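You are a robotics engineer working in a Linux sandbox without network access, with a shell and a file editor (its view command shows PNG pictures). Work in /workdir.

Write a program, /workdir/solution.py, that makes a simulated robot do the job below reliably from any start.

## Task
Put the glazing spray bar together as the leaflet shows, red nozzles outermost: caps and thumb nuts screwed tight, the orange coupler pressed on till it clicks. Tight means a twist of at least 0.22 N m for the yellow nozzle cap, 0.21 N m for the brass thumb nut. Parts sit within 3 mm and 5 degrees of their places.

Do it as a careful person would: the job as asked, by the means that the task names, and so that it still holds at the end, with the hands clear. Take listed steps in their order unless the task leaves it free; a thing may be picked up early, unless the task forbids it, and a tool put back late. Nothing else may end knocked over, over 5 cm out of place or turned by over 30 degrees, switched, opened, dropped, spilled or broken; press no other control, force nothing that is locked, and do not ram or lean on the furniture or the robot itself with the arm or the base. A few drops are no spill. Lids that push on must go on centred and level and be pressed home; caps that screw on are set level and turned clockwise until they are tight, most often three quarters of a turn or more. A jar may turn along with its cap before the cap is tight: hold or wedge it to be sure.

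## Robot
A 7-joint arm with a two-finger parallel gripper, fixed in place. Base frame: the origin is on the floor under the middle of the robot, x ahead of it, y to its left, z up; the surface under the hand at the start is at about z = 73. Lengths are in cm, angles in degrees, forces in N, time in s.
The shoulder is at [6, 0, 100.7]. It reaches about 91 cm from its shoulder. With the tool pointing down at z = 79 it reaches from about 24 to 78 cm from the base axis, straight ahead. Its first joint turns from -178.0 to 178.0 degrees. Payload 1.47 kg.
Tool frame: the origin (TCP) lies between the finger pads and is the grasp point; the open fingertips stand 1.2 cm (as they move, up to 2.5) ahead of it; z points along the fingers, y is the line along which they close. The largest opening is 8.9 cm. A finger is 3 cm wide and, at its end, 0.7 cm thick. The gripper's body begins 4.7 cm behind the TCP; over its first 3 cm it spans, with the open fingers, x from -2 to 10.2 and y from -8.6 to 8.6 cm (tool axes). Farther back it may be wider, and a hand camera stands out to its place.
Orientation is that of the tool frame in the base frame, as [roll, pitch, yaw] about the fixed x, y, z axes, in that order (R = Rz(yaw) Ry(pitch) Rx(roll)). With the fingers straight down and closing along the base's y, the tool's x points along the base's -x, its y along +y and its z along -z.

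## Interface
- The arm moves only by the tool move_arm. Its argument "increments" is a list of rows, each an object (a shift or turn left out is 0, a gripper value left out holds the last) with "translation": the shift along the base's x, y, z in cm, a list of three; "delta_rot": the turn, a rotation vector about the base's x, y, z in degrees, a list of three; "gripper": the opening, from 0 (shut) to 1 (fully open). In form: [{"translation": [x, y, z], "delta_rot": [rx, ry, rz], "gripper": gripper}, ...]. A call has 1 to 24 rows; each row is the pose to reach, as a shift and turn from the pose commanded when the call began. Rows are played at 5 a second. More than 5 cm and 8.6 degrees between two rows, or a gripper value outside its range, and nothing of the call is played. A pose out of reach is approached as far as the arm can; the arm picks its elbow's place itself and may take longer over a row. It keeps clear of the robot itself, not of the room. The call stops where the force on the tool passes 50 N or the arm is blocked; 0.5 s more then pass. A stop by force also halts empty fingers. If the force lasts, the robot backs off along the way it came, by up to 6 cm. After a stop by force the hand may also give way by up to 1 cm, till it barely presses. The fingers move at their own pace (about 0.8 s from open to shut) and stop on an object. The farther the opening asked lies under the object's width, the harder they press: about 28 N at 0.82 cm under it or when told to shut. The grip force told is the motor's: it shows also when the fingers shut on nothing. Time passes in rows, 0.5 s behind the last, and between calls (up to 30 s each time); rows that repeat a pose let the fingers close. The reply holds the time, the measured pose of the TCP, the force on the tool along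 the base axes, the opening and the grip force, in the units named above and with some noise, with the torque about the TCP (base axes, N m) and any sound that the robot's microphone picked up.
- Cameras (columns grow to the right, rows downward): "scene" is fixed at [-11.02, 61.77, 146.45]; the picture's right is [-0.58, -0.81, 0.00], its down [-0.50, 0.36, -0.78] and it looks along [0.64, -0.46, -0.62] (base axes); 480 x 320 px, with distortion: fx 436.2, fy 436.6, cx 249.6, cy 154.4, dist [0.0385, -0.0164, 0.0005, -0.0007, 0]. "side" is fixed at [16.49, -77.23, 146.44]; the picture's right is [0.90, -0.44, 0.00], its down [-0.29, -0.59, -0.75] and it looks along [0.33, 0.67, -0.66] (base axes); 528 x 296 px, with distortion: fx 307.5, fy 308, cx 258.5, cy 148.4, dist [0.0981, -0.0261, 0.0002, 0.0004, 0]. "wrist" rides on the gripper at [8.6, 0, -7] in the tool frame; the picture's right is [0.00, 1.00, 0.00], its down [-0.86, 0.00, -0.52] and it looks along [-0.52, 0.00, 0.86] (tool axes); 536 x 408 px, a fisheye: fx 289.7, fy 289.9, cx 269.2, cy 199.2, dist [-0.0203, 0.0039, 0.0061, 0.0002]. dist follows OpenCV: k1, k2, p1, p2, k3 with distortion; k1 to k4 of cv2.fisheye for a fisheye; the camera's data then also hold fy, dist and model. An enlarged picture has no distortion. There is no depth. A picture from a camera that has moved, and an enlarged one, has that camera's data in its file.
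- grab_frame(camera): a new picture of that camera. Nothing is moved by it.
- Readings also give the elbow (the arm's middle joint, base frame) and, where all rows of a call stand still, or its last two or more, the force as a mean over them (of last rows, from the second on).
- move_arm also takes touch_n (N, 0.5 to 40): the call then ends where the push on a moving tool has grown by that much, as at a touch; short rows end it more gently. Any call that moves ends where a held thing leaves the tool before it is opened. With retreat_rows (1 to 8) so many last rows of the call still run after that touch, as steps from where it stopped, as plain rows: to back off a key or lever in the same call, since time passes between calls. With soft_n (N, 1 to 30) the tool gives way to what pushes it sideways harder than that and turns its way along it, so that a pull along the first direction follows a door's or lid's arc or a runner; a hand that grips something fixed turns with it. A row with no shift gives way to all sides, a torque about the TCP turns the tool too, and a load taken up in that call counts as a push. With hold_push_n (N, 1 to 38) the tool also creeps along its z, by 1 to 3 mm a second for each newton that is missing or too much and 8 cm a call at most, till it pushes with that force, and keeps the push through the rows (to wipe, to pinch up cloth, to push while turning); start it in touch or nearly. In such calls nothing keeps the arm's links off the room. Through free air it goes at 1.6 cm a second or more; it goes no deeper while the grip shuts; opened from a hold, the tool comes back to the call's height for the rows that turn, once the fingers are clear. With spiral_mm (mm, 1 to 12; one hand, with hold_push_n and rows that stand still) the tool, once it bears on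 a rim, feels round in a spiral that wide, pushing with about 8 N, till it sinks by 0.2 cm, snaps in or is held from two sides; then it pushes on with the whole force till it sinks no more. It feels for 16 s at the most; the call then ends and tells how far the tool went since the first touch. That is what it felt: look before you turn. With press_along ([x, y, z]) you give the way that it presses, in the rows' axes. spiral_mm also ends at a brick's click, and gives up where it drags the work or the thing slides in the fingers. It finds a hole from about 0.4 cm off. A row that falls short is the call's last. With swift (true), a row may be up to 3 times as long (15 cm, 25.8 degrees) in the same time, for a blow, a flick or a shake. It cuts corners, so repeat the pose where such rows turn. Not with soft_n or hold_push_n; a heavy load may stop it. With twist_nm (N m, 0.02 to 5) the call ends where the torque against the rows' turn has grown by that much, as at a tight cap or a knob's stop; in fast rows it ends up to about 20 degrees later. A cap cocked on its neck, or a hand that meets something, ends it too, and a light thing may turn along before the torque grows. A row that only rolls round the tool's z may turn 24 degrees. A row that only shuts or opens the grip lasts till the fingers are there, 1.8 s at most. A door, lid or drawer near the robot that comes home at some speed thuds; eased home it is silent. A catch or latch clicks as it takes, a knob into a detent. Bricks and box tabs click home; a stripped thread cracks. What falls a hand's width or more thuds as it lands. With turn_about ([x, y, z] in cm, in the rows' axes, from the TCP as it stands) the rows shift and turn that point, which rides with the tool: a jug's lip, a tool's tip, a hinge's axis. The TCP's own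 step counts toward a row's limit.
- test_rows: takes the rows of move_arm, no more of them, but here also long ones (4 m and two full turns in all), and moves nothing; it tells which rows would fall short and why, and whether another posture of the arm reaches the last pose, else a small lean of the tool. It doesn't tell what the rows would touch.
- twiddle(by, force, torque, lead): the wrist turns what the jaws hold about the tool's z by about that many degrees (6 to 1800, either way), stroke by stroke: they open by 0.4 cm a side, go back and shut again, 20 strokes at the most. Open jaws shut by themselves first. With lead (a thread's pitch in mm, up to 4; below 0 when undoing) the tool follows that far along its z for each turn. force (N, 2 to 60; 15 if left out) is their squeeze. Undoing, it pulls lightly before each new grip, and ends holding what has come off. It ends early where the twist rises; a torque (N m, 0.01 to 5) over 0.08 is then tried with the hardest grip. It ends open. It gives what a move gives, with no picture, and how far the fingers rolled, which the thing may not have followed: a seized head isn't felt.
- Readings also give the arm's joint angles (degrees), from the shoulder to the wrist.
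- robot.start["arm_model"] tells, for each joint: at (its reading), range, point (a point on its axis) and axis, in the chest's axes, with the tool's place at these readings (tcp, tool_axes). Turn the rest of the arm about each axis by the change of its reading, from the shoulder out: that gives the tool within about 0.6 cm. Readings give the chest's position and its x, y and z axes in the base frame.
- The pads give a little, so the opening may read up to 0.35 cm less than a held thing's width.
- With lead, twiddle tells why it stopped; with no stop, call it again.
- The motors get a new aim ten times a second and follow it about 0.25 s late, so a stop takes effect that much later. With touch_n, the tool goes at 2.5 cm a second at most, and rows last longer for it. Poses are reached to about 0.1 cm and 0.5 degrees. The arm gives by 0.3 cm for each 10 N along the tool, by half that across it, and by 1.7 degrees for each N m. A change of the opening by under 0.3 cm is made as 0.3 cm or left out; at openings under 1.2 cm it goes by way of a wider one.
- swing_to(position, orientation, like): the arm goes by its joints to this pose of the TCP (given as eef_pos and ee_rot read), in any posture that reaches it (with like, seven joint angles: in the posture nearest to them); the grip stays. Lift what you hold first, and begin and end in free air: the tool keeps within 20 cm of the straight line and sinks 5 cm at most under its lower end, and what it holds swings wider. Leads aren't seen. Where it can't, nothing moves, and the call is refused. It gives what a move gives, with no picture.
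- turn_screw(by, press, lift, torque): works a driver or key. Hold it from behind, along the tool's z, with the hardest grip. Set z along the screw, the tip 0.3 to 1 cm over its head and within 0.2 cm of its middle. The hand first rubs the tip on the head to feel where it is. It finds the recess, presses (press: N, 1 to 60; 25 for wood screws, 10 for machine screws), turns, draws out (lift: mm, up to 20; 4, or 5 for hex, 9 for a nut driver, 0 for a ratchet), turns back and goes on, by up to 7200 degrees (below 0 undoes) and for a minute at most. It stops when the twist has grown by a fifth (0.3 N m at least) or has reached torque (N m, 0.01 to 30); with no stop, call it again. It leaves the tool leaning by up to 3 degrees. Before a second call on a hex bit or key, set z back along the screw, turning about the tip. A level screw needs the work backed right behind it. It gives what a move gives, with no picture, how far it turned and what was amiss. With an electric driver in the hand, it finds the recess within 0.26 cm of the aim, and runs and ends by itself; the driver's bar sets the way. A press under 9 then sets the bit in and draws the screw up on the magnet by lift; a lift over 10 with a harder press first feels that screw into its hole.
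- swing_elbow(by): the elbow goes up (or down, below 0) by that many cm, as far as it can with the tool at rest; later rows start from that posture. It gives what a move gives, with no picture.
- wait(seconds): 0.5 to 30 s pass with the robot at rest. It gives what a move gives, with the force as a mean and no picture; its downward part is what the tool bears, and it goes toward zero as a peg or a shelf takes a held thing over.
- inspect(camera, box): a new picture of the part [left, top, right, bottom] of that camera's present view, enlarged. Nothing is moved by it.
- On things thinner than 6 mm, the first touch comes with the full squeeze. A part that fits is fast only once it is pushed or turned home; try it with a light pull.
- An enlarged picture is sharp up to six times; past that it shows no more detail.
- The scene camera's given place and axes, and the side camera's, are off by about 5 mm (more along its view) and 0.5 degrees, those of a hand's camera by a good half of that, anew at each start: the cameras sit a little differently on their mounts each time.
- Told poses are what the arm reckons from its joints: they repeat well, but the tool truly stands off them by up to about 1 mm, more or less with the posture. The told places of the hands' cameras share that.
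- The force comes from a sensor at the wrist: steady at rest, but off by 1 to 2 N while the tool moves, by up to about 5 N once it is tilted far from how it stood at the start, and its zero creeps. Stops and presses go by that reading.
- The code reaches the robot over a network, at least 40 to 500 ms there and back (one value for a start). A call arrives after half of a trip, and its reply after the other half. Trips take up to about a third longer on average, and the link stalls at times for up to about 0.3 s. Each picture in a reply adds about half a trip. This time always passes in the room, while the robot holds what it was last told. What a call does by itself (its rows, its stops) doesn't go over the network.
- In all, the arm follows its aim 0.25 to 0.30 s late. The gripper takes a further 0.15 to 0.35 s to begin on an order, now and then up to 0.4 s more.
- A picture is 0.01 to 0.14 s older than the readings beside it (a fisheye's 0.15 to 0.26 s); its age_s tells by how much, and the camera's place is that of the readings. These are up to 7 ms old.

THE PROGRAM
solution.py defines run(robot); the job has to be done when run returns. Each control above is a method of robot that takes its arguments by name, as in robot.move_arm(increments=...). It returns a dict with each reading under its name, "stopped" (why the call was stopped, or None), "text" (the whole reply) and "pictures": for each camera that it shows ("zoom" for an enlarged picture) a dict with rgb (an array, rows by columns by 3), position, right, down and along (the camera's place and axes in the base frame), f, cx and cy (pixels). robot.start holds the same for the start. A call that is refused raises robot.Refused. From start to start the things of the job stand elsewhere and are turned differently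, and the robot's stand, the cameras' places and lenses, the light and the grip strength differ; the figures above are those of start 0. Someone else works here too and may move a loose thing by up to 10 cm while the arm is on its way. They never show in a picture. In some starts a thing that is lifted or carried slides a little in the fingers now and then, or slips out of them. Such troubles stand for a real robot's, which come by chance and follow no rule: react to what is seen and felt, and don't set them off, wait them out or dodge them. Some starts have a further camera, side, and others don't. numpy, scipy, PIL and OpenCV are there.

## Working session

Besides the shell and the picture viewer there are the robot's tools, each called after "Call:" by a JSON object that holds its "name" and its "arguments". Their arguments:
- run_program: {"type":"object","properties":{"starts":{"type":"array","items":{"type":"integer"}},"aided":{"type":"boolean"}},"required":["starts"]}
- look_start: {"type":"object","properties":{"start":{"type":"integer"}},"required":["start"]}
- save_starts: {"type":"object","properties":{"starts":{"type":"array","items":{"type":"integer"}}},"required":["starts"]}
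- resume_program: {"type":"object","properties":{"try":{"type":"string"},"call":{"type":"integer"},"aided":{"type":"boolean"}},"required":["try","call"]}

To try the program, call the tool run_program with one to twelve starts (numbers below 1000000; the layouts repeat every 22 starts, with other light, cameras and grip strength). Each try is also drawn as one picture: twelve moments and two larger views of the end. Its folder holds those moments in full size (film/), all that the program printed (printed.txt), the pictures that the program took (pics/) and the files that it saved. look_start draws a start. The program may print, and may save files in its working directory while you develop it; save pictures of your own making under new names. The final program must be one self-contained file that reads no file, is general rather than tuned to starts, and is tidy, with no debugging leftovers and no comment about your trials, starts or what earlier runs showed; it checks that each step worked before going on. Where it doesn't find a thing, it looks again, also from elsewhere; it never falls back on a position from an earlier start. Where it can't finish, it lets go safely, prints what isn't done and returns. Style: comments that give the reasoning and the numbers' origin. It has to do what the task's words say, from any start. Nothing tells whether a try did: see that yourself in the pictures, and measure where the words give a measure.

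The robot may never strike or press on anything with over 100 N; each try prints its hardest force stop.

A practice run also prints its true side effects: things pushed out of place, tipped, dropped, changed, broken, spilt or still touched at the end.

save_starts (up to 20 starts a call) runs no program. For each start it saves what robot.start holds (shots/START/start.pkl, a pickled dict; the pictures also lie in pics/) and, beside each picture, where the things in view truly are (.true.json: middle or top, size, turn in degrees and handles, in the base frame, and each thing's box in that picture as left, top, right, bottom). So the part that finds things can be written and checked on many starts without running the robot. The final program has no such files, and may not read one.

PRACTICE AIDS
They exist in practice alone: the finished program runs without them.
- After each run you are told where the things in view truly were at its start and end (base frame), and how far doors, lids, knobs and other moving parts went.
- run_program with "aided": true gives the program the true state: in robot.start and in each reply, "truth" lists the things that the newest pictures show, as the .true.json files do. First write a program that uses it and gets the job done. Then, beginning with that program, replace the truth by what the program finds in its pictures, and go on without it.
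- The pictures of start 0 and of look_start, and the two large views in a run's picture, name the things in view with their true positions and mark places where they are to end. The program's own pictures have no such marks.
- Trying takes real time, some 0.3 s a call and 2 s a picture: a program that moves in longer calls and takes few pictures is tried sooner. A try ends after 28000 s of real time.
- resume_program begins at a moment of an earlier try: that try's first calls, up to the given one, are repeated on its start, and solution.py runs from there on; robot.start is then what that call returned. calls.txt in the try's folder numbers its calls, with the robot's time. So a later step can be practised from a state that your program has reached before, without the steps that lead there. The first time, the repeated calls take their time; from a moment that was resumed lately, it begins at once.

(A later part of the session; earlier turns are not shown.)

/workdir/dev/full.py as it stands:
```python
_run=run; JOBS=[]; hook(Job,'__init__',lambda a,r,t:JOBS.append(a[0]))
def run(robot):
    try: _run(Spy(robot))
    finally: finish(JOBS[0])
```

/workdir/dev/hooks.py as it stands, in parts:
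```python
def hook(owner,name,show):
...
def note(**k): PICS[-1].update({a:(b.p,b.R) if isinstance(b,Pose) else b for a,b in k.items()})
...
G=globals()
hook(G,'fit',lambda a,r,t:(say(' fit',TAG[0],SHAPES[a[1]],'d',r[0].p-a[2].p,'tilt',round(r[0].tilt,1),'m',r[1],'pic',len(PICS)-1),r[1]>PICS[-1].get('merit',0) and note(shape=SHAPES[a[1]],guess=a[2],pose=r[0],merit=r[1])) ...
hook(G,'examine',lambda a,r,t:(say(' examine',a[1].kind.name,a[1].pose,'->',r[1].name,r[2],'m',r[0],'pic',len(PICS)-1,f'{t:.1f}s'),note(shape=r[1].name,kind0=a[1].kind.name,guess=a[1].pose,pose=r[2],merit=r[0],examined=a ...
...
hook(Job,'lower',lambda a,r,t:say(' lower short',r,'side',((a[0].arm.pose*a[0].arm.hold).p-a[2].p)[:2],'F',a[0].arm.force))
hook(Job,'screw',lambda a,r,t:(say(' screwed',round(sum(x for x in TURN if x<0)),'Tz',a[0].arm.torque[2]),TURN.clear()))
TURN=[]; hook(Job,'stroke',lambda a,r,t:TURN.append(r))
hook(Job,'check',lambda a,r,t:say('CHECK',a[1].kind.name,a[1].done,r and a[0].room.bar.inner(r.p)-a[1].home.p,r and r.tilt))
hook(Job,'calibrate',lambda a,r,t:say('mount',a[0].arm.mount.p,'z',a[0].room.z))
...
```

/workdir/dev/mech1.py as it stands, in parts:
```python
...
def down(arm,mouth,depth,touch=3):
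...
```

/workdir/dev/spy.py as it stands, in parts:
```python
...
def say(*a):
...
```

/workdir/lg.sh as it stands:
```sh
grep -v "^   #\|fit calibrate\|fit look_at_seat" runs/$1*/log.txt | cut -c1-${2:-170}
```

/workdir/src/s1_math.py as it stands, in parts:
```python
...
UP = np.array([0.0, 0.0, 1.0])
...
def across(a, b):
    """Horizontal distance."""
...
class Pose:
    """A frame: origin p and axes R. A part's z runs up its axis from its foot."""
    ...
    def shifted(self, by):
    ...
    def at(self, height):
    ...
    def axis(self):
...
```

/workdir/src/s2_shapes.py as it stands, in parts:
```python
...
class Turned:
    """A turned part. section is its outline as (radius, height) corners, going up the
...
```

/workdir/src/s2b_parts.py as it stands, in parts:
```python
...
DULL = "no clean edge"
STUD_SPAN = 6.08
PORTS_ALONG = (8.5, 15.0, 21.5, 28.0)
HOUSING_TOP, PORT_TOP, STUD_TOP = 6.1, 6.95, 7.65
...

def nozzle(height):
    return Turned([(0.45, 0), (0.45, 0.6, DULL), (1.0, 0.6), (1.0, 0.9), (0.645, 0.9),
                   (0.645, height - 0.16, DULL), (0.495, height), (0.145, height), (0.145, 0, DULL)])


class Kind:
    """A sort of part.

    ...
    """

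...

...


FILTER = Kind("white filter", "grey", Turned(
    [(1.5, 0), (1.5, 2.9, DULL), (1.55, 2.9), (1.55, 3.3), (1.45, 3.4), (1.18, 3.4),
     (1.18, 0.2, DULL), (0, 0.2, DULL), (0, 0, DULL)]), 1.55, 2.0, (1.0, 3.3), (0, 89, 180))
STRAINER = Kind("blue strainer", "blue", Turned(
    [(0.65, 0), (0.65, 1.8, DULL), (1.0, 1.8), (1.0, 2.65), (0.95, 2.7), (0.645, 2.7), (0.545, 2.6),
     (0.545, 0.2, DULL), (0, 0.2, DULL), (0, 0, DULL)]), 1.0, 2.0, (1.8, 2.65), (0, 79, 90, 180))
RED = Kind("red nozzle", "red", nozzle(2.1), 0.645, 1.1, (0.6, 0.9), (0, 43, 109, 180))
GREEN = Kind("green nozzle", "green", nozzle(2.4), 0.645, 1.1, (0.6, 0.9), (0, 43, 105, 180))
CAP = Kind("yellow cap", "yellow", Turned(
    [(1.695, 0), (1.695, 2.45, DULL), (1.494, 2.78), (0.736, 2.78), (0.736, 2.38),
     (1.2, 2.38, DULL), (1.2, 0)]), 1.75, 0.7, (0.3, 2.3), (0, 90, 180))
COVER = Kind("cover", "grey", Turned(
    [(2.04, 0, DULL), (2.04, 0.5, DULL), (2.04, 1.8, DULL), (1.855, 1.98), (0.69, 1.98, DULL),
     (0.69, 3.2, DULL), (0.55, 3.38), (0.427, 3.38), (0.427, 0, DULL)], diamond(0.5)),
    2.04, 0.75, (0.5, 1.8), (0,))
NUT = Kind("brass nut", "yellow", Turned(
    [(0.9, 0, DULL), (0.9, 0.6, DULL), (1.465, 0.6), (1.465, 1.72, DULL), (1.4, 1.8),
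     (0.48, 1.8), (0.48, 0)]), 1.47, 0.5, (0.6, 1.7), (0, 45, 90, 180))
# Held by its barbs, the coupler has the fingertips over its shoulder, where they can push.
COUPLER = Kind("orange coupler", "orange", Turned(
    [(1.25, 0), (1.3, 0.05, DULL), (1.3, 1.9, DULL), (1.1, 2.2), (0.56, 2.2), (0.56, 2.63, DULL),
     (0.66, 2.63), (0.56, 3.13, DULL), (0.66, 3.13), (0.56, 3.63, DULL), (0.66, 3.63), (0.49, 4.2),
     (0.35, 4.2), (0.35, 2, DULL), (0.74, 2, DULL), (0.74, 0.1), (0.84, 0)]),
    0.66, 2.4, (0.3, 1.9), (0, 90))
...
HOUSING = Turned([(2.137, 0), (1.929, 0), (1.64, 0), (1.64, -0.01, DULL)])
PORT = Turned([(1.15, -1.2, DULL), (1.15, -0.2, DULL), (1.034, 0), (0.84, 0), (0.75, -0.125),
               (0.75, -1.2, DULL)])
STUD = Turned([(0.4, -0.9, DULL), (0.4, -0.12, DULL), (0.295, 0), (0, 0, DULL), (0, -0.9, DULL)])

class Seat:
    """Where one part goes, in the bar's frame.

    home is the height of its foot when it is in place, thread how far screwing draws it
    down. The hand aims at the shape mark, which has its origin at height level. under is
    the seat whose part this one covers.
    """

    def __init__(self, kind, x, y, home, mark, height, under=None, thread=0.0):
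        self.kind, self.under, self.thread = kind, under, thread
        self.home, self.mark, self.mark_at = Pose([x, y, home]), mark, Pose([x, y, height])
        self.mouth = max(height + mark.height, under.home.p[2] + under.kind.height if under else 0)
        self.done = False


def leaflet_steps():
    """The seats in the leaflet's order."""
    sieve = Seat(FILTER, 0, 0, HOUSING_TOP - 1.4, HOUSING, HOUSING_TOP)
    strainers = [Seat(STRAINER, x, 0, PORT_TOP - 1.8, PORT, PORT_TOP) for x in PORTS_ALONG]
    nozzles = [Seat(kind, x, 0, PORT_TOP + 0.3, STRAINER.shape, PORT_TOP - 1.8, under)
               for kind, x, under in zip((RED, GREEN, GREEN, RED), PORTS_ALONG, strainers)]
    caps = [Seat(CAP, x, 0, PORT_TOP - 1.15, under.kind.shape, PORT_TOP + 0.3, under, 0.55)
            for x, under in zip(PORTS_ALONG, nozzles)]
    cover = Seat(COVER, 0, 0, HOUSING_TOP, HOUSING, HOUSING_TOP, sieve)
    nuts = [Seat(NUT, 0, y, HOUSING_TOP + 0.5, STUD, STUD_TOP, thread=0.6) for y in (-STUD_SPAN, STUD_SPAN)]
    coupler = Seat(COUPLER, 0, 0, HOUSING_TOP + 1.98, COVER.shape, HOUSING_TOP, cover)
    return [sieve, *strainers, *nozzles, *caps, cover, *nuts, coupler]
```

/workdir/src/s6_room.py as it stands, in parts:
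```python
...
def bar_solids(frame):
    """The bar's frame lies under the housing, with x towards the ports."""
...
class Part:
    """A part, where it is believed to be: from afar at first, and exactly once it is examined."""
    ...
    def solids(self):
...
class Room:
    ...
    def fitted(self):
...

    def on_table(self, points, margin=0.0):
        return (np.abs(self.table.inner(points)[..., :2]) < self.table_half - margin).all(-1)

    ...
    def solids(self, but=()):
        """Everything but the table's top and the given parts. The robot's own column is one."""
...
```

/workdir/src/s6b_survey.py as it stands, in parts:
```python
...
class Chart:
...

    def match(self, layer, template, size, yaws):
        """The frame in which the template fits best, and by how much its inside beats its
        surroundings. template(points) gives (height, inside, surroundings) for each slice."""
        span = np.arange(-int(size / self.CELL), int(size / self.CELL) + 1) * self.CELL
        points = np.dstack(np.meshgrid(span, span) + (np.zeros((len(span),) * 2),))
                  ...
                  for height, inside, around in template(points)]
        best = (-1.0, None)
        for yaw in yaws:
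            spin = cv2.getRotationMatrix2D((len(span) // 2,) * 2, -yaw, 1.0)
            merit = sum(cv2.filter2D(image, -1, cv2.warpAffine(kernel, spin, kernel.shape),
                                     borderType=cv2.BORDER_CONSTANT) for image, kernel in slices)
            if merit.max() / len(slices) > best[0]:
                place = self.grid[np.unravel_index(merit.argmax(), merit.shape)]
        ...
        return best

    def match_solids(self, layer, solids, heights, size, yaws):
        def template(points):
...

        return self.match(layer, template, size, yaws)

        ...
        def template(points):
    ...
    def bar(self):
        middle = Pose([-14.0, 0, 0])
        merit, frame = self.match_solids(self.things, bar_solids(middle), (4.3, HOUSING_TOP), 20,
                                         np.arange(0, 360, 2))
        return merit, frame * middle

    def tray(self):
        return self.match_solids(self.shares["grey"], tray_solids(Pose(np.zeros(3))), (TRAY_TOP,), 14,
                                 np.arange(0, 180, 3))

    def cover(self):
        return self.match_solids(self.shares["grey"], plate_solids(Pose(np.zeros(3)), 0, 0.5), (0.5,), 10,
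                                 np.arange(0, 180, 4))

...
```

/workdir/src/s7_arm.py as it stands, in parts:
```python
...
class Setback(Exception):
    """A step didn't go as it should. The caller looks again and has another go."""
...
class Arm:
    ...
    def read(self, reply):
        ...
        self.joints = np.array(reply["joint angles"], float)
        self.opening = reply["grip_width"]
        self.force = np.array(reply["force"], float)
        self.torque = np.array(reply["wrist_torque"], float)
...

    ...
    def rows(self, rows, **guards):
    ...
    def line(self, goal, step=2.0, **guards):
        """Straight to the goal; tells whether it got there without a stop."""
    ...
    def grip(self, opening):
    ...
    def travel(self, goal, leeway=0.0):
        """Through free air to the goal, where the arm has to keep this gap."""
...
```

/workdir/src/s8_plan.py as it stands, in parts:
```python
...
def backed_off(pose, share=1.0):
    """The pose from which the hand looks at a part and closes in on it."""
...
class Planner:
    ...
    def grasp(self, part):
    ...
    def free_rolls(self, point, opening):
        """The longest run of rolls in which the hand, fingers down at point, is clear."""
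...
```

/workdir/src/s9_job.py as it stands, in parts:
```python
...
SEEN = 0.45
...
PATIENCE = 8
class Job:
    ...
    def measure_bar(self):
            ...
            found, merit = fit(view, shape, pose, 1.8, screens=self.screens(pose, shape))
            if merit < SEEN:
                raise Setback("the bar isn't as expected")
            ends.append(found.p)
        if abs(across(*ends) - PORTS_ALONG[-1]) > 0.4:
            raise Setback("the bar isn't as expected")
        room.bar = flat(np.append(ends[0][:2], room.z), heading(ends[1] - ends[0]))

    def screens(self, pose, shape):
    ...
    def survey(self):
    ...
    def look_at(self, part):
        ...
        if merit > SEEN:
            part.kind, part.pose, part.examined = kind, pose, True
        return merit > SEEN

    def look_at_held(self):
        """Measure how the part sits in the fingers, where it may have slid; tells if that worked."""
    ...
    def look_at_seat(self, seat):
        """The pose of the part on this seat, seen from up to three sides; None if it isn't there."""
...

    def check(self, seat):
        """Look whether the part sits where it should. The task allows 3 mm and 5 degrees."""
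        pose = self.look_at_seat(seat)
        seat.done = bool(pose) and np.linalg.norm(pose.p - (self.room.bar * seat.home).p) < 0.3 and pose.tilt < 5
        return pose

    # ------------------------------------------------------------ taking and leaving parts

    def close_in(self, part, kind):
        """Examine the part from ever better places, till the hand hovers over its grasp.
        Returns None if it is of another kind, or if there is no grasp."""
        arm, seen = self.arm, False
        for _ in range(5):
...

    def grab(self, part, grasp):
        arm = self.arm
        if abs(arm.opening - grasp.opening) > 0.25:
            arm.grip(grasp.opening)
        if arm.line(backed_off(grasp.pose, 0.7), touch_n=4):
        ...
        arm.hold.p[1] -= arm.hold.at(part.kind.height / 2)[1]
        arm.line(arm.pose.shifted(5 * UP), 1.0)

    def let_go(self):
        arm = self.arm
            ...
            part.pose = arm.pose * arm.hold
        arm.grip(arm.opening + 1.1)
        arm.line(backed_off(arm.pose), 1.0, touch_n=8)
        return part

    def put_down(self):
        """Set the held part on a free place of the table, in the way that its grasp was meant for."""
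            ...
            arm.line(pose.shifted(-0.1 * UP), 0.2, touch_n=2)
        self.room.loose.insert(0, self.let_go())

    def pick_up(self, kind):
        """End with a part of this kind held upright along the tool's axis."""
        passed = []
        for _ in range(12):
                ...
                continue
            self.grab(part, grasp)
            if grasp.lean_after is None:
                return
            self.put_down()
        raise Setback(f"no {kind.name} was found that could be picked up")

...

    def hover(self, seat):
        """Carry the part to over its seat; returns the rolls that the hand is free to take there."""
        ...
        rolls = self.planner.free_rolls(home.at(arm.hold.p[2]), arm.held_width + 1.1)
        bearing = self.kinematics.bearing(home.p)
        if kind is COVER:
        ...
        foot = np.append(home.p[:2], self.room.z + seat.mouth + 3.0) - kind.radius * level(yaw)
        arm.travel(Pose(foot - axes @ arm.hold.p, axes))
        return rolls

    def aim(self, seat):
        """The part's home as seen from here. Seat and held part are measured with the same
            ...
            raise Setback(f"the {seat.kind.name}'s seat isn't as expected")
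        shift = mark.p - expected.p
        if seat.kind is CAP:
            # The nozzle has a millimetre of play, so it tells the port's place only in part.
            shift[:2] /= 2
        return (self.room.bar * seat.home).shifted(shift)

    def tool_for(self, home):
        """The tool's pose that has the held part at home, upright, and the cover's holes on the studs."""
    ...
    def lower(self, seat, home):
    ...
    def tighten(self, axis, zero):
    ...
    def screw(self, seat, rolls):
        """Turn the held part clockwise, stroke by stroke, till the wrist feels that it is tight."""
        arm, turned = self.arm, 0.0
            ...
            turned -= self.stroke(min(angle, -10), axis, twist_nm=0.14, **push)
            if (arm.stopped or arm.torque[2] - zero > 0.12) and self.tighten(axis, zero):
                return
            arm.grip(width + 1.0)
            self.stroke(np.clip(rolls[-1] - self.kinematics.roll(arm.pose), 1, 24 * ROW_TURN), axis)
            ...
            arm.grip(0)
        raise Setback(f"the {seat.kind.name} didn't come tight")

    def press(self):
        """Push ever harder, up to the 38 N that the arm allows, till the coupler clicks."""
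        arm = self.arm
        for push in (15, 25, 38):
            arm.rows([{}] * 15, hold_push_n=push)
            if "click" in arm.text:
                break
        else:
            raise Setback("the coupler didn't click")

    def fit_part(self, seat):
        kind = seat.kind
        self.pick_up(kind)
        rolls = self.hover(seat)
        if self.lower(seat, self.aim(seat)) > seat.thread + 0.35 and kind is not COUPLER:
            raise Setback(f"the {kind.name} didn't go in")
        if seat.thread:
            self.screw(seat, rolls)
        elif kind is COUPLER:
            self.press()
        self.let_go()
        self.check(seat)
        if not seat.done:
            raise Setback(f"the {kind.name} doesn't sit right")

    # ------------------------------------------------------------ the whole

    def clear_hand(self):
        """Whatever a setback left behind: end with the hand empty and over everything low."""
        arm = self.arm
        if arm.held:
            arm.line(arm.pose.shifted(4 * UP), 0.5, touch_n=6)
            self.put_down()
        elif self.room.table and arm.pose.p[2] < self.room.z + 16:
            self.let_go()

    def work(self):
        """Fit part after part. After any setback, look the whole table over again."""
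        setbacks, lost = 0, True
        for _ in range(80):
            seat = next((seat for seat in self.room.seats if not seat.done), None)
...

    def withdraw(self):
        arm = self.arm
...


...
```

```bash
cd /workdir && cat > ed.py <<'EOF'
def edit(path,*pairs):
    s=open(path).read()
    for a,b in zip(pairs[::2],pairs[1::2]):
        assert s.count(a)==1,(path,s.count(a),a)
        s=s.replace(a,b)
    open(path,'w').write(s)
def swap(path,start,end,new):
    s=open(path).read(); i=s.index(start); j=s.index(end,i+len(start)) if end else len(s)
    open(path,'w').write(s[:i]+new+s[j:])
EOF
python3 - <<'EOF'
from ed import *
P='src/s2b_parts.py'
swap(P,'def nozzle(height):','class Kind','''def nozzle(height):
    return Turned([(0.45, 0), (0.45, 0.61, DULL), (1.013, 0.61), (1.013, 0.91), (0.653, 0.91),
                   (0.653, height - 0.16, DULL), (0.497, height), (0.15, height), (0.15, 0, DULL)])


''')
swap(P,'FILTER = Kind','COVER = Kind','''FILTER = Kind("white filter", "grey", Turned(
    [(1.505, 0), (1.505, 2.83, DULL), (1.552, 2.83), (1.552, 3.25), (1.45, 3.35), (1.19, 3.35),
     (1.19, 0.2, DULL), (0, 0.2, DULL), (0, 0, DULL)]), 1.55, 2.1, (1.0, 3.3), (0, 89, 180))
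STRAINER = Kind("blue strainer", "blue", Turned(
    [(0.655, 0), (0.655, 1.78, DULL), (1.014, 1.78), (1.014, 2.63), (0.964, 2.68), (0.65, 2.68),
     (0.55, 2.58), (0.55, 0.2, DULL), (0, 0.2, DULL), (0, 0, DULL)]),
    1.01, 2.0, (1.8, 2.65), (0, 79, 90, 180))
RED = Kind("red nozzle", "red", nozzle(2.1), 0.65, 1.1, (0.6, 0.9), (0, 43, 109, 180))
GREEN = Kind("green nozzle", "green", nozzle(2.37), 0.65, 1.1, (0.6, 0.9), (0, 43, 105, 180))
CAP = Kind("yellow cap", "yellow", Turned(
    [(1.697, 0), (1.697, 2.35, DULL), (1.498, 2.73), (0.748, 2.73), (0.748, 2.32),
     (1.2, 2.32, DULL), (1.2, 0)]), 1.75, 0.7, (0.3, 2.3), (0, 90, 180))
''')
edit(P,"[(0.9, 0, DULL), (0.9, 0.6, DULL), (1.465, 0.6), (1.465, 1.72, DULL), (1.4, 1.8),\n     (0.48, 1.8), (0.48, 0)])","[(0.9, 0, DULL), (0.9, 0.63, DULL), (1.47, 0.63), (1.47, 1.72, DULL), (1.39, 1.8),\n     (0.485, 1.8), (0.485, 0)])")
swap(P,'class Seat:',None,'''class Seat:
    """Where one part goes, in the bar's frame.

    home is the height of its foot when it is in place, thread how far screwing draws it
    down. The hand aims at the shape mark, which has its origin at the given height. under
    is the seat whose part this one covers.
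    """

    def __init__(self, kind, x, y, home, mark, height, under=None, thread=0.0):
        self.kind, self.under, self.thread = kind, under, thread
        self.home, self.mark, self.mark_at = Pose([x, y, home]), mark, Pose([x, y, height])
        self.mouth = max(height + mark.height, under.home.p[2] + under.kind.height if under else 0)
        self.fastens = bool(thread) or kind is COUPLER
        self.begun = self.fast = self.done = False


def leaflet_steps():
    """The seats in the leaflet's order. The strainer's head rests on the port, the nozzle's
    flange on the strainer, and the cap on that flange."""
    strainer_at = PORT_TOP - 1.78
    nozzle_at = strainer_at + STRAINER.height - 0.61
    cap_at = nozzle_at + 0.91 - 2.32
    cover_at = HOUSING_TOP + 0.05
    sieve = Seat(FILTER, 0, 0, HOUSING_TOP - 1.55, HOUSING, HOUSING_TOP)
    strainers = [Seat(STRAINER, x, 0, strainer_at, PORT, PORT_TOP) for x in PORTS_ALONG]
    nozzles = [Seat(kind, x, 0, nozzle_at, STRAINER.shape, strainer_at, under)
               for kind, x, under in zip((RED, GREEN, GREEN, RED), PORTS_ALONG, strainers)]
    caps = [Seat(CAP, x, 0, cap_at, under.kind.shape, nozzle_at, under, 0.53)
            for x, under in zip(PORTS_ALONG, nozzles)]
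    cover = Seat(COVER, 0, 0, cover_at, HOUSING, HOUSING_TOP, sieve)
    nuts = [Seat(NUT, 0, y, HOUSING_TOP + 0.5, STUD, STUD_TOP, thread=0.6)
            for y in (-STUD_SPAN, STUD_SPAN)]
    coupler = Seat(COUPLER, 0, 0, HOUSING_TOP + 1.98, COVER.shape, cover_at, cover)
    return [sieve, *strainers, *nozzles, *caps, cover, *nuts, coupler]
''')
edit('src/s6b_survey.py',
'''    def match(self, layer, template, size, yaws):
        """The frame in which the template fits best, and by how much its inside beats its
        surroundings. template(points) gives (height, inside, surroundings) for each slice."""
''','''    def match(self, layer, template, size, yaws, margin=0.0):
        """The frame, at least margin from the table's edges, in which the template fits best, and
        by how much its inside beats its surroundings. template(points) gives (height, inside,
        surroundings) for each slice."""
''',
'''        best = (-1.0, None)
''','''        best, allowed = (-1.0, None), self.room.on_table(self.grid, margin)
''',
'''            merit = sum(cv2.filter2D(image, -1, cv2.warpAffine(kernel, spin, kernel.shape),
                                     borderType=cv2.BORDER_CONSTANT) for image, kernel in slices)
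''','''            merit = allowed * sum(cv2.filter2D(image, -1, cv2.warpAffine(kernel, spin, kernel.shape),
                                               borderType=cv2.BORDER_CONSTANT) for image, kernel in slices)
''',
"def match_solids(self, layer, solids, heights, size, yaws):","def match_solids(self, layer, solids, heights, size, yaws, margin):",
"        return self.match(layer, template, size, yaws)","        return self.match(layer, template, size, yaws, margin)",
'''        merit, frame = self.match_solids(self.things, bar_solids(middle), (4.3, HOUSING_TOP), 20,
                                         np.arange(0, 360, 2))
''','''        solids = bar_solids(middle) + [solid for seat in self.room.seats if seat.done
                                       for solid in Part(seat.kind, middle * seat.home).solids()]
        merit, frame = self.match_solids(self.things, solids, (4.3, HOUSING_TOP), 20, np.arange(0, 360, 2), 6)
''',
"np.arange(0, 180, 3))","np.arange(0, 180, 3), 4)",
"np.arange(0, 180, 4))","np.arange(0, 180, 4), 2)")
edit('src/s7_arm.py','''        self.opening = reply["grip_width"]
''','''        self.opening, self.squeeze = reply["grip_width"], reply["grip_force"]
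''')
J='src/s9_job.py'
edit(J,'''            ends.append(found.p)
''','''            # A strainer or nozzle may be up to 3 mm off without the bar having moved.
            loose = fitted and fitted[-1].kind in (STRAINER, RED, GREEN)
            ends.append(pose.p if loose and across(found.p, pose.p) < 0.35 else found.p)
''',
'''            part.kind, part.pose, part.examined = kind, pose, True
        return merit > SEEN
''','''            part.kind, part.pose, part.examined = kind, pose, True
            self.room.note(part)
        return merit > SEEN
''',
"        self.room.loose.insert(0, self.let_go())","        self.room.note(self.let_go())")
edit('src/s6_room.py','''    def on_table(self''','''    def note(self, part):
        """Put a loose part first in line. It replaces the patches that it made when seen from afar."""
        size = max(part.kind.height / 2, part.kind.radius) + 1.0
        self.loose = [part] + [other for other in self.loose if other is not part and (
            across(other.middle, part.middle) > (1.0 if other.examined else size))]

    def on_table(self''')
swap(J,'    def check(self, seat):','    # ----','''    def check(self, seat):
        """Look whether the part sits where it should; the task allows 3 mm and 5 degrees.
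        A part that was felt or heard to go fast can't have left, even if glare hides it."""
        pose, home = self.look_at_seat(seat), self.room.bar * seat.home
        if pose:
            sits = across(pose.p, home.p) < 0.35 and abs(pose.p[2] - home.p[2]) < 0.3 and pose.tilt < 5
            seat.done = sits and seat.fast == seat.fastens
        else:
            seat.done = seat.fast
        return pose

''')
edit(J,'''    def grab(self, part, grasp):
        arm = self.arm
''','''    def grab(self, part, grasp):
        """Take hold of the part and lift it; tells whether it came."""
        arm = self.arm
''','''        arm.line(arm.pose.shifted(5 * UP), 1.0)

''','''        return self.lift()

    def lift(self):
        """Straight up, gently at first: a part that is fast to the bar mustn't take the bar along."""
        arm = self.arm
        return arm.line(arm.pose.shifted(1.0 * UP), 0.25, touch_n=6) and arm.line(
            arm.pose.shifted(4.0 * UP), 0.5, touch_n=6)

''','''        arm.grip(arm.opening + 1.1)
        arm.line(backed_off(arm.pose), 1.0, touch_n=8)
''','''        if arm.squeeze > 3:
            arm.grip(arm.opening + 1.1)
        arm.line(backed_off(arm.pose), 1.0, touch_n=8)
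''','''        """End with a part of this kind held upright along the tool's axis."""
''','''        """End with a part of this kind held upright along the tool's axis; tells whether it is
        lifted, which it isn't if it is stuck."""
''','''            self.grab(part, grasp)
            if grasp.lean_after is None:
                return
            self.put_down()
''','''            lifted = self.grab(part, grasp)
            if grasp.lean_after is None or not lifted:
                return lifted
            self.put_down()
''')
swap(J,'    def hover(self, seat):','        bearing = ','''    def hover(self, seat, rolls):
        """Carry the part to over its seat, with the hand at one of these rolls."""
        arm, kind, home = self.arm, seat.kind, self.room.bar * seat.home
''')
edit(J,'''        arm.travel(Pose(foot - axes @ arm.hold.p, axes))
        return rolls
''','''        arm.travel(Pose(foot - axes @ arm.hold.p, axes))
''','''        if merit < SEEN:
            raise Setback(f"the {seat.kind.name}'s seat isn't as expected")
        shift = mark.p - expected.p
        if seat.kind is CAP:
            # The nozzle has a millimetre of play, so it tells the port's place only in part.
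            shift[:2] /= 2
''','''        shift = mark.p - expected.p
        if merit < SEEN or across(mark.p, expected.p) > 0.45:
            raise Setback(f"the {seat.kind.name}'s seat isn't as expected")
        if seat.kind is CAP:
            # The nozzle has 2 mm of play, which the cap takes up; the port is known to 0.5 mm.
            shift[:2] *= 0.05 / max(across(mark.p, expected.p), 0.1)
''','''            if (arm.stopped or arm.torque[2] - zero > 0.12) and self.tighten(axis, zero):
                return
''','''            if (arm.stopped or arm.torque[2] - zero > 0.12) and self.tighten(axis, zero):
                return True
''','''        raise Setback(f"the {seat.kind.name} didn't come tight")
''','''        return False
''','''        """Turn the held part clockwise, stroke by stroke, till the wrist feels that it is tight."""''',
'''        """Turn the held part clockwise, stroke by stroke; tells whether it was felt to come tight."""''')
swap(J,'    def press(self):','    def withdraw','''    def press(self):
        """Push down, 4 N harder at each step, and tell whether the coupler was heard to click.
        That takes up to 35 N; the arm stops at 50. The arm bends sideways under such a load
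        (0.15 mm a newton), which each step makes up for, so that the push stays straight."""
        arm = self.arm
        zero, clicked = arm.force, False
        for _ in range(30):
            push = arm.force - zero
            if clicked or push[2] > 43:
                break
            arm.rows([{"translation": [*(0.012 * push[:2]).tolist(), -0.12]}] * 2)
            clicked = any(sound in arm.text for sound in ("snap", "click"))
            if arm.stopped:
                break
        arm.rows([{"translation": ((arm.force - zero) * [0.012, 0.012, 0.025]).tolist()}] * 2)
        return clicked

    def fit_part(self, seat):
        arm, kind = self.arm, seat.kind
        # After a setback the part may be on its seat already, rightly or wrongly.
        pose = seat.begun and self.check(seat)
        if seat.done:
            return
        if pose:
            self.room.note(Part(kind, pose))
        lifted = self.pick_up(kind)
        home = self.room.bar * seat.home
        rolls = self.planner.free_rolls(home.at(arm.hold.p[2]), arm.held_width + 1.1)
        if lifted:
            self.hover(seat, rolls)
            seat.begun, seat.fast = True, False
            if self.lower(seat, self.aim(seat)) > seat.thread + (0.6 if kind is COUPLER else 0.35):
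                raise Setback(f"the {kind.name} didn't go in")
        elif across(arm.pose.p, home.p) > 0.6:
            raise Setback(f"the {kind.name} is stuck")
        if seat.fastens:
            seat.fast = self.screw(seat, rolls) if seat.thread else self.press()
        self.let_go()
        self.check(seat)
        if not seat.done:
            raise Setback(f"the {kind.name} doesn't sit right")

    # ------------------------------------------------------------ the whole

    def clear_hand(self):
        """Whatever a setback left behind: end with the hand empty and over everything low."""
        arm = self.arm
        if arm.held and self.lift():
            self.put_down()
        elif arm.held or self.room.table and arm.pose.p[2] < self.room.z + 16:
            self.let_go()

    def work(self):
        """Fit part after part. After any setback, look the whole table over again."""
        setbacks, lost = 0, True
        for _ in range(80):
            seat = next((seat for seat in self.room.seats if not seat.done), None)
            if not seat or setbacks > PATIENCE:
                break
            self.planner.doubt = 0.25 * setbacks
            try:
                if lost:
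                    self.clear_hand()
                    self.survey()
                    lost = False
                self.fit_part(seat)
                setbacks = 0
            except (Setback, self.arm.robot.Refused) as why:
                print(f"Setback: {why}.")
                setbacks, lost = setbacks + 1, True

''')
edit('dev/hooks.py',"say(' screwed',round","say(' screwed',r,round","TURN=[];","hook(Job,'press',lambda a,r,t:say(' pressed',r))\nTURN=[];",
"say('CHECK',a[1].kind.name,a[1].done,r and","say('CHECK',a[1].kind.name,a[1].done,'m',PICS[-1].get('merit'),r and",
"lambda a,r,t:(say(' fit',TAG[0],","lambda a,r,t:(say(' fit',TAG[0] or '-',")
EOF
grep -n "TAG\[0\]=name" dev/spy.py; sed -i "s/'aim','check','calibrate'/'aim','look_at_seat','calibrate'/" dev/spy.py; python3 build.py dev/spy.py dev/hooks.py dev/full.py
```

```text
1852 lines
```

Call:
{"name": "run_program", "arguments": {"starts": [1,2,3]}}

```text
start 1: the program ran to its end; ended at 1817 s after 930 calls; force stops 0; side effects: none; picture: runs/016_start1/film.png
truly, at the start (base frame, cm): steel spray bar middle [42.3, -1.7, 76.8], turned 94.0 degrees; blue strainer middle [59.1, 51.2, 74.3], turned 105.0 degrees; red nozzle middle [65.0, 21.6, 74.0], turned -139.0 degrees; blue strainer middle [51.0, 50.6, 74.3], turned 149.0 degrees; green nozzle middle [31.4, 39.7, 74.2], turned 60.0 degrees; blue strainer middle [34.4, 49.1, 74.3], turned 19.0 degrees; green nozzle middle [51.4, 27.1, 74.2], turned 152.0 degrees; blue strainer middle [36.2, 26.9, 74.3], turned 165.0 degrees; red nozzle middle [63.9, 25.4, 74.0], turned 101.0 degrees; white filter middle [68.8, -36.8, 74.7], turned 128.0 degrees; filter cover middle [50.6, -29.6, 74.7], turned 5.0 degrees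; yellow nozzle cap middle [52.4, 58.1, 74.4], turned 10.0 degrees; yellow nozzle cap middle [41.8, 35.5, 74.4], turned 139.0 degrees; yellow nozzle cap middle [37.0, 19.5, 74.4], turned -93.0 degrees; yellow nozzle cap middle [57.1, 7.7, 74.4], turned 83.0 degrees; brass thumb nut middle [38.1, -25.8, 73.9], turned 109.0 degrees
truly, at the end (base frame, cm): steel spray bar middle [42.2, -1.7, 76.8], turned 95.0 degrees; blue strainer middle [41.8, 4.1, 79.5], turned 75.0 degrees; red nozzle middle [43.4, -15.4, 81.3], turned 178.0 degrees; blue strainer middle [42.8, -8.9, 79.5], turned 86.0 degrees; green nozzle middle [42.8, -8.9, 81.5], turned -12.0 degrees; blue strainer middle [42.2, -2.4, 79.5], turned -44.0 degrees; green nozzle middle [42.3, -2.4, 81.5], turned 118.0 degrees; blue strainer middle [43.4, -15.4, 79.5], turned 102.0 degrees; red nozzle middle [41.8, 4.1, 81.3], turned 84.0 degrees; white filter middle [41.1, 12.5, 79.1], turned -166.0 degrees; filter cover middle [41.1, 12.5, 80.9], turned 95.0 degrees; yellow nozzle cap middle [41.8, 4.0, 80.2], turned -141.0 degrees; yellow nozzle cap middle [42.8, -9.0, 80.2], turned 150.0 degrees; yellow nozzle cap middle [43.3, -15.4, 80.2], turned -69.0 degrees; yellow nozzle cap middle [42.3, -2.5, 80.2], turned 130.0 degrees; brass thumb nut middle [47.2, 13.0, 80.5], turned -43.0 degrees
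Setback: the yellow cap didn't go in.
Setback: the yellow cap didn't go in.
The spray bar is put together.

start 2: the program ran to its end; ended at 1133 s after 711 calls; force stops 0; side effects: none; picture: runs/016_start2/film.png
truly, at the start (base frame, cm): steel spray bar middle [39.5, 8.5, 76.8], turned -90.0 degrees; blue strainer middle [35.4, 47.4, 74.3], turned -174.0 degrees; red nozzle middle [39.5, 45.5, 74.0], turned 46.0 degrees; blue strainer middle [41.1, 63.0, 74.3], turned 33.0 degrees; green nozzle middle [31.8, 31.4, 74.2], turned -93.0 degrees; blue strainer middle [43.8, 31.8, 74.3], turned 84.0 degrees; green nozzle middle [23.5, 39.2, 74.2], turned -105.0 degrees; blue strainer middle [50.5, 57.9, 74.3], turned -83.0 degrees; red nozzle middle [27.0, 27.1, 74.0], turned -49.0 degrees; white filter middle [25.4, -27.0, 74.7], turned 152.0 degrees; filter cover middle [58.0, -24.3, 74.7], turned -103.0 degrees; yellow nozzle cap middle [24.9, 55.8, 74.4], turned 132.0 degrees; yellow nozzle cap middle [66.6, 40.2, 74.4], turned 121.0 degrees; yellow nozzle cap middle [54.5, 10.9, 74.4], turned -148.0 degrees; yellow nozzle cap middle [61.9, 47.0, 74.4], turned -56.0 degrees; brass thumb nut middle [39.9, -25.8, 73.9], turned -109.0 degrees
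truly, at the end (base frame, cm): steel spray bar middle [39.5, 8.5, 76.8], turned -90.0 degrees; blue strainer middle [35.4, 47.4, 74.3], turned -174.0 degrees; red nozzle middle [39.5, 45.5, 74.0], turned 46.0 degrees; blue strainer middle [41.1, 63.0, 74.3], turned 33.0 degrees; green nozzle middle [31.8, 31.4, 74.2], turned -93.0 degrees; blue strainer middle [43.8, 31.8, 74.3], turned 84.0 degrees; green nozzle middle [23.5, 39.2, 74.2], turned -105.0 degrees; blue strainer middle [50.5, 57.9, 74.3], turned -83.0 degrees; red nozzle middle [27.0, 27.1, 74.0], turned -49.0 degrees; white filter middle [48.8, 1.2, 74.7], turned 121.0 degrees; filter cover middle [58.0, -24.3, 74.7], turned -103.0 degrees; yellow nozzle cap middle [24.9, 55.8, 74.4], turned 132.0 degrees; yellow nozzle cap middle [66.6, 40.2, 74.4], turned 121.0 degrees; yellow nozzle cap middle [54.5, 10.9, 74.4], turned -148.0 degrees; yellow nozzle cap middle [61.9, 47.0, 74.4], turned -56.0 degrees; brass thumb nut middle [39.9, -25.8, 73.9], turned -109.0 degrees
Setback: the white filter didn't go in.
Setback: the white filter didn't go in.
Setback: the white filter didn't go in.
Setback: the white filter didn't go in.
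Setback: the white filter didn't go in.
Setback: the white filter didn't go in.
Setback: the white filter didn't go in.
Setback: the white filter didn't go in.
Setback: no place to look from.
Not done: white filter, blue strainer, blue strainer, blue strainer, blue strainer, red nozzle, green nozzle, green nozzle, red nozzle, yellow cap, yellow cap, yellow cap, yellow cap, cover, brass nut, brass nut, orange coupler.

start 3: the program ran to its end; ended at 1439 s after 792 calls; force stops 0; side effects: none; picture: runs/016_start3/film.png
truly, at the start (base frame, cm): steel spray bar middle [37.7, 38.7, 76.8], turned -45.0 degrees; blue strainer middle [4.3, 59.7, 74.3], turned -139.0 degrees; red nozzle middle [-3.6, 68.7, 74.0], turned 107.0 degrees; blue strainer middle [29.2, 70.7, 74.3], turned -100.0 degrees; green nozzle middle [25.0, 73.7, 74.2], turned -96.0 degrees; blue strainer middle [55.8, 39.3, 74.3], turned -77.0 degrees; green nozzle middle [4.4, 50.8, 74.2], turned 96.0 degrees; blue strainer middle [13.2, 35.8, 74.3], turned 18.0 degrees; red nozzle middle [6.7, 54.1, 74.0], turned -30.0 degrees; white filter middle [58.4, 30.6, 74.7], turned -16.0 degrees; filter cover middle [47.0, 14.1, 74.7], turned -23.0 degrees; yellow nozzle cap middle [1.5, 63.9, 74.4], turned -136.0 degrees; yellow nozzle cap middle [14.6, 45.4, 74.4], turned 34.0 degrees; yellow nozzle cap middle [16.7, 79.9, 74.4], turned 7.0 degrees; yellow nozzle cap middle [21.6, 26.6, 74.4], turned -96.0 degrees; brass thumb nut middle [69.5, 26.7, 73.9], turned 77.0 degrees
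truly, at the end (base frame, cm): steel spray bar middle [37.7, 38.7, 76.8], turned -45.0 degrees; blue strainer middle [32.5, 43.8, 79.5], turned -172.0 degrees; red nozzle middle [41.8, 34.6, 81.3], turned 52.0 degrees; blue strainer middle [41.8, 34.6, 79.5], turned -129.0 degrees; green nozzle middle [37.2, 39.2, 81.5], turned -127.0 degrees; blue strainer middle [37.2, 39.2, 79.5], turned -70.0 degrees; green nozzle middle [32.5, 43.8, 81.5], turned 63.0 degrees; blue strainer middle [27.9, 48.3, 79.5], turned 5.0 degrees; red nozzle middle [28.0, 48.3, 81.3], turned -54.0 degrees; white filter middle [47.8, 28.7, 79.1], turned -26.0 degrees; filter cover middle [47.7, 28.7, 80.9], turned 135.0 degrees; yellow nozzle cap middle [37.1, 39.2, 80.2], turned -112.0 degrees; yellow nozzle cap middle [27.9, 48.4, 80.2], turned 92.0 degrees; yellow nozzle cap middle [41.7, 34.7, 80.2], turned 126.0 degrees; yellow nozzle cap middle [32.5, 43.8, 80.2], turned -29.0 degrees; brass thumb nut middle [52.0, 33.0, 80.5], turned -60.0 degrees
The spray bar is put together.
```

```bash
cd /workdir; ls runs | tail -4
```

```text
015_start0
016_start1
016_start2
016_start3
```

```bash
cd /workdir; ls -la --time-style=full-iso runs/016_start*/log.pkl; sed -n '/^bar /,$p' runs/016_start2/log.txt | cut -c1-170 | grep -v "#[0-9]* pic" | head -34; echo; sh lg.sh 016_start2 | grep "lower\|fit aim"
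```

```text
-rw-r--r-- 1 agent agent 44052811 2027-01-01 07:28:31.720011902 +0000 runs/016_start1/log.pkl
-rw-r--r-- 1 agent agent 58062531 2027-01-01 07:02:53.811947036 +0000 runs/016_start2/log.pkl
-rw-r--r-- 1 agent agent 34262274 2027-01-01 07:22:00.091995384 +0000 runs/016_start3/log.pkl
bar [39.62 -5.73 73.12 t0.0 y90]
   #68 swing_to  [25.29, -27.14, 83.18] w 8.9 gf 0.1 F [0.1, 0.3, -0.2] Tz 0.01
   #69 move_arm  [25.29, -27.12, 83.15] w 4.22 gf 0.1 F [0.1, 0.2, 0.1] Tz 0.0
 examine white filter [25.20 -27.15 73.12 t0.0 y0] -> white filter [25.47 -27.07 73.00 t0.3 y0] m 0.776 pic 20 0.1s
   #72 move_arm {'touch_n': 4} [25.41, -27.05, 81.42] w 4.22 gf 0.0 F [-0.1, 0.1, 0.0] Tz 0.0
   #73 move_arm {'touch_n': 3} [25.47, -27.03, 77.53] w 4.22 gf 0.1 F [0.1, 0.2, 0.0] Tz 0.0
   #74 move_arm  [25.47, -27.01, 77.53] w 3.04 gf 28.0 F [0.1, 0.3, 0.2] Tz -0.01
   #75 move_arm {'touch_n': 6} [25.53, -27.05, 78.57] w 3.04 gf 27.5 F [0.0, 0.2, -0.2] Tz -0.01
   #76 move_arm {'touch_n': 6} [25.54, -27.03, 82.6] w 3.04 gf 28.0 F [0.2, 0.1, -0.1] Tz -0.01
 grabbed white filter hold [0.0, 0.0, 4.53] tool [25.46 -27.05 77.55 t179.7 y165] after None drop 0.0 w 3.04
   #77 swing_to  [40.87, -4.87, 86.77] w 3.04 gf 27.8 F [0.1, 0.2, 0.0] Tz 0.0
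 fit - housing d [-0.0, -0.0, 0.0] tilt 0.1 m 0.725 pic 21
 held True [-0.04, 0.03, 4.54] axis [0.0, -0.01, -1.0] m 0.74 pic 22
   #81 move_arm {'touch_n': 4} [39.61, -5.79, 84.2] w 3.04 gf 27.3 F [0.1, 0.3, 0.0] Tz 0.0
 held True [-0.04, 0.03, 4.54] axis [0.0, -0.0, -1.0] m 0.74 pic 23
   #84 move_arm {'touch_n': 3} [39.61, -5.72, 83.13] w 3.04 gf 27.7 F [1.1, 0.5, -1.7] Tz 0.0 STOP stopped in row 8: the force on the tool changed by as much as was asked
   #86 move_arm {'touch_n': 3} [39.63, -5.75, 83.05] w 3.04 gf 27.3 F [-0.1, 0.3, -1.3] Tz -0.01 STOP stopped in row 3: the force on the tool changed by as much as was as
   #88 move_arm {'touch_n': 3} [39.63, -5.75, 83.0] w 3.04 gf 28.0 F [0.8, 1.2, -2.7] Tz 0.0 STOP stopped in row 3: the force on the tool changed by as much as was asked;
 lower short 0.785 side [0.03, 0.02] F [-0.1, 1.1, -2.7]
SETBACK the white filter didn't go in
   #90 move_arm {'touch_n': 6} [39.66, -5.8, 84.1] w 3.04 gf 28.1 F [0.0, 0.2, 0.0] Tz -0.01
   #91 move_arm {'touch_n': 6} [39.58, -5.8, 88.05] w 3.04 gf 28.1 F [0.2, 0.2, -0.1] Tz -0.01
 held True [-0.04, 0.03, 4.55] axis [0.0, -0.01, -1.0] m 0.75 pic 24
 put_down [54.70 -1.79 77.68 t180.0 y-120] 0.1s
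   #94 swing_to  [54.69, -1.81, 91.14] w 3.04 gf 28.2 F [0.0, 0.1, 0.1] Tz 0.0
   #95 swing_to  [54.7, -1.81, 82.26] w 3.04 gf 27.6 F [-0.1, -0.1, 0.1] Tz 0.0
   #96 move_arm {'touch_n': 3} [54.72, -1.77, 79.07] w 3.04 gf 28.3 F [0.1, 0.1, 0.0] Tz 0.0
   #97 move_arm {'touch_n': 2} [54.68, -1.75, 77.58] w 3.04 gf 27.8 F [0.1, 0.3, -0.1] Tz 0.0
   #98 move_arm  [54.69, -1.73, 77.59] w 4.13 gf 0.0 F [0.0, 0.1, 0.3] Tz 0.0
   #99 move_arm {'touch_n': 8} [54.7, -1.81, 83.16] w 4.13 gf 0.1 F [0.0, -0.1, 0.1] Tz -0.01
   #100 swing_to  [55.72, -0.07, 97.2] w 4.13 gf 0.1 F [0.1, 0.0, -0.2] Tz -0.01
   #101 move_arm  [55.73, -0.08, 97.18] w 8.9 gf 0.1 F [0.1, 0.0, -0.1] Tz -0.01
   #102 swing_to  [53.57, -22.83, 106.19] w 8.9 gf 0.0 F [0.1, 0.3, 0.0] Tz -0.01
   #105 swing_to  [53.65, 4.94, 106.14] w 8.9 gf 0.0 F [0.1, 0.3, -0.1] Tz 0.0

 lower short 0.785 side [0.03, 0.02] F [-0.1, 1.1, -2.7]
 lower short 0.896 side [0.06, -0.01] F [0.6, 0.1, -0.9]
 lower short 0.913 side [0.0, -0.01] F [-0.1, -0.2, -0.7]
 lower short 0.919 side [0.02, 0.02] F [1.1, 1.9, -1.8]
 lower short 0.835 side [0.01, 0.03] F [-0.2, -0.2, -0.1]
 lower short 0.915 side [-0.02, -0.05] F [-0.3, -0.4, 0.6]
 lower short 0.865 side [0.04, -0.01] F [0.0, 0.2, -0.2]
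 lower short 0.813 side [0.0, 0.02] F [0.3, 1.1, 0.0]
```

```bash
cd /workdir && for s in 1 3; do sh lg.sh 016_start$s 150 | grep "lower\|SETB\|CHECK\|screwed\|pressed\|fit aim\|mount\|noway"; echo; done
```

```text
mount [8.47, -0.05, -6.99] z 73.05
 lower short -0.183 side [0.02, 0.0] F [0.2, 0.1, 1.6]
CHECK white filter True m 0.674 [-0.04, 0.03, -0.05] 0.047
 lower short 0.052 side [-0.0, -0.05] F [0.4, -0.4, 0.3]
CHECK blue strainer True m 0.782 [-0.15, -0.02, 0.1] 0.64
 lower short 0.074 side [-0.05, -0.03] F [0.1, -1.1, 0.1]
CHECK blue strainer True m 0.745 [-0.12, -0.06, 0.08] 0.57
 lower short 0.029 side [-0.02, 0.02] F [0.2, -1.0, 0.1]
CHECK blue strainer True m 0.76 [-0.14, -0.0, 0.06] 0.472
 lower short 0.011 side [-0.01, -0.04] F [0.2, -0.9, 0.6]
CHECK blue strainer True m 0.768 [-0.14, 0.04, 0.09] 0.568
 lower short 0.029 side [0.04, -0.02] F [0.4, -0.7, 0.7]
CHECK red nozzle True m 0.765 [-0.15, 0.01, 0.15] 0.33
 lower short -0.06 side [0.02, 0.04] F [0.4, -0.7, 0.6]
CHECK green nozzle True m 0.768 [-0.19, -0.08, 0.14] 0.735
 lower short -0.035 side [-0.07, -0.0] F [0.3, -0.5, 0.4]
CHECK green nozzle True m 0.795 [-0.18, -0.06, 0.13] 0.782
 lower short 0.025 side [0.03, -0.01] F [0.2, -0.7, 0.6]
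CHECK red nozzle True m 0.827 [-0.16, 0.03, 0.14] 0.284
 lower short 0.463 side [-0.01, -0.09] F [-1.3, -2.8, 1.2]
 screwed True -1082 Tz 0.3
CHECK yellow cap True m 0.817 [0.01, -0.08, 0.02] 0.61
 lower short 0.464 side [0.02, -0.04] F [0.3, -1.1, 1.1]
 screwed True -1083 Tz 0.37
CHECK yellow cap True m 0.73 [-0.02, -0.09, 0.02] 0.563
 lower short 0.499 side [-0.03, -0.05] F [-0.8, -2.5, 1.4]
 screwed True -1087 Tz 0.32
CHECK yellow cap True m 0.727 [-0.05, -0.15, 0.01] 0.661
 lower short 0.914 side [-0.02, -0.02] F [0.7, -0.9, 0.5]
SETBACK the yellow cap didn't go in
CHECK yellow cap False m 0.226 None None
 lower short 0.887 side [0.03, -0.03] F [1.2, -0.7, 0.1]
SETBACK the yellow cap didn't go in
CHECK yellow cap False m 0.233 None None
 lower short 0.484 side [0.01, -0.06] F [1.2, -0.8, 0.5]
 screwed True -1101 Tz 0.29
CHECK yellow cap True m 0.837 [-0.06, -0.16, -0.01] 0.618
 lower short -0.068 side [0.05, 0.02] F [0.9, -0.8, -1.9]
CHECK cover True m 0.825 [-0.05, -0.01, 0.1] 0.535
 lower short 0.716 side [-0.03, 0.01] F [0.9, -1.1, 0.0]
 screwed True -2166 Tz 0.29
CHECK brass nut True m 0.801 [-0.06, 0.09, 0.25] 0.266
 lower short 0.719 side [-0.04, -0.01] F [1.0, -1.2, -0.1]
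 screwed True -2168 Tz 0.29
CHECK brass nut True m 0.775 [0.04, 0.08, 0.19] 0.169
 lower short 0.202 side [0.04, 0.04] F [1.3, -1.4, -0.2]
 pressed True
CHECK orange coupler True m 0.739 [0.01, -0.05, 0.13] 0.715

mount [8.55, 0.1, -6.99] z 73.05
 lower short 0.244 side [0.04, 0.02] F [0.5, -0.2, -1.6]
CHECK white filter True m 0.719 [-0.03, -0.07, 0.26] 0.155
 lower short 0.062 side [-0.0, 0.07] F [0.3, 0.4, -0.1]
CHECK blue strainer True m 0.795 [-0.02, -0.08, -0.04] 0.201
 lower short 0.07 side [0.05, 0.01] F [0.5, 0.4, 0.0]
CHECK blue strainer True m 0.774 [-0.05, 0.0, -0.04] 0.213
 lower short 0.017 side [0.01, 0.01] F [0.4, 0.3, 0.3]
CHECK blue strainer True m 0.824 [-0.04, 0.07, -0.05] 0.265
 lower short 0.046 side [0.02, 0.0] F [-0.1, 0.1, 0.4]
CHECK blue strainer True m 0.79 [-0.02, 0.01, -0.05] 0.253
 lower short -0.029 side [0.06, -0.01] F [0.1, 0.1, 0.5]
CHECK red nozzle True m 0.877 [-0.1, -0.12, 0.01] 0.183
 lower short -0.013 side [0.1, 0.04] F [0.5, 0.2, 0.2]
CHECK green nozzle True m 0.838 [-0.11, -0.04, -0.03] 0.336
 lower short -0.06 side [0.02, -0.0] F [0.0, -0.1, -0.2]
CHECK green nozzle True m 0.816 [-0.04, -0.02, -0.02] 0.259
 lower short 0.013 side [0.03, 0.0] F [0.4, 0.3, -0.2]
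CHECK red nozzle True m 0.853 [-0.09, -0.0, 0.01] 0.156
 lower short 0.476 side [-0.02, 0.03] F [0.2, -0.1, -0.1]
 screwed True -1094 Tz 0.31
CHECK yellow cap True m 0.753 [0.01, 0.01, -0.12] 0.256
 lower short 0.532 side [0.01, 0.04] F [0.1, -0.5, 0.1]
 screwed True -1090 Tz 0.3
CHECK yellow cap True m 0.737 [-0.02, 0.03, -0.13] 0.244
 lower short 0.458 side [-0.04, -0.01] F [0.6, 0.1, 0.1]
 screwed True -1088 Tz 0.3
CHECK yellow cap True m 0.746 [-0.01, 0.1, -0.14] 0.279
 lower short 0.446 side [-0.05, -0.02] F [0.5, 0.0, 0.0]
 screwed True -1083 Tz 0.33
CHECK yellow cap True m 0.79 [-0.06, 0.12, -0.15] 0.43
 lower short -0.068 side [-0.03, -0.06] F [0.5, 0.0, -2.3]
CHECK cover True m 0.798 [-0.02, -0.06, -0.05] 0.41
 lower short 0.664 side [-0.04, 0.02] F [0.5, -0.3, -0.4]
 screwed True -2174 Tz 0.32
CHECK brass nut True m 0.786 [-0.03, -0.1, 0.04] 0.533
 lower short 0.649 side [0.0, 0.02] F [0.6, -0.1, -0.2]
 screwed True -2177 Tz 0.29
CHECK brass nut True m 0.83 [-0.12, -0.14, 0.08] 0.839
 lower short 0.239 side [0.01, -0.02] F [0.7, -0.2, 0.1]
 pressed True
CHECK orange coupler True m 0.771 [-0.0, -0.06, 0.07] 1.044
```

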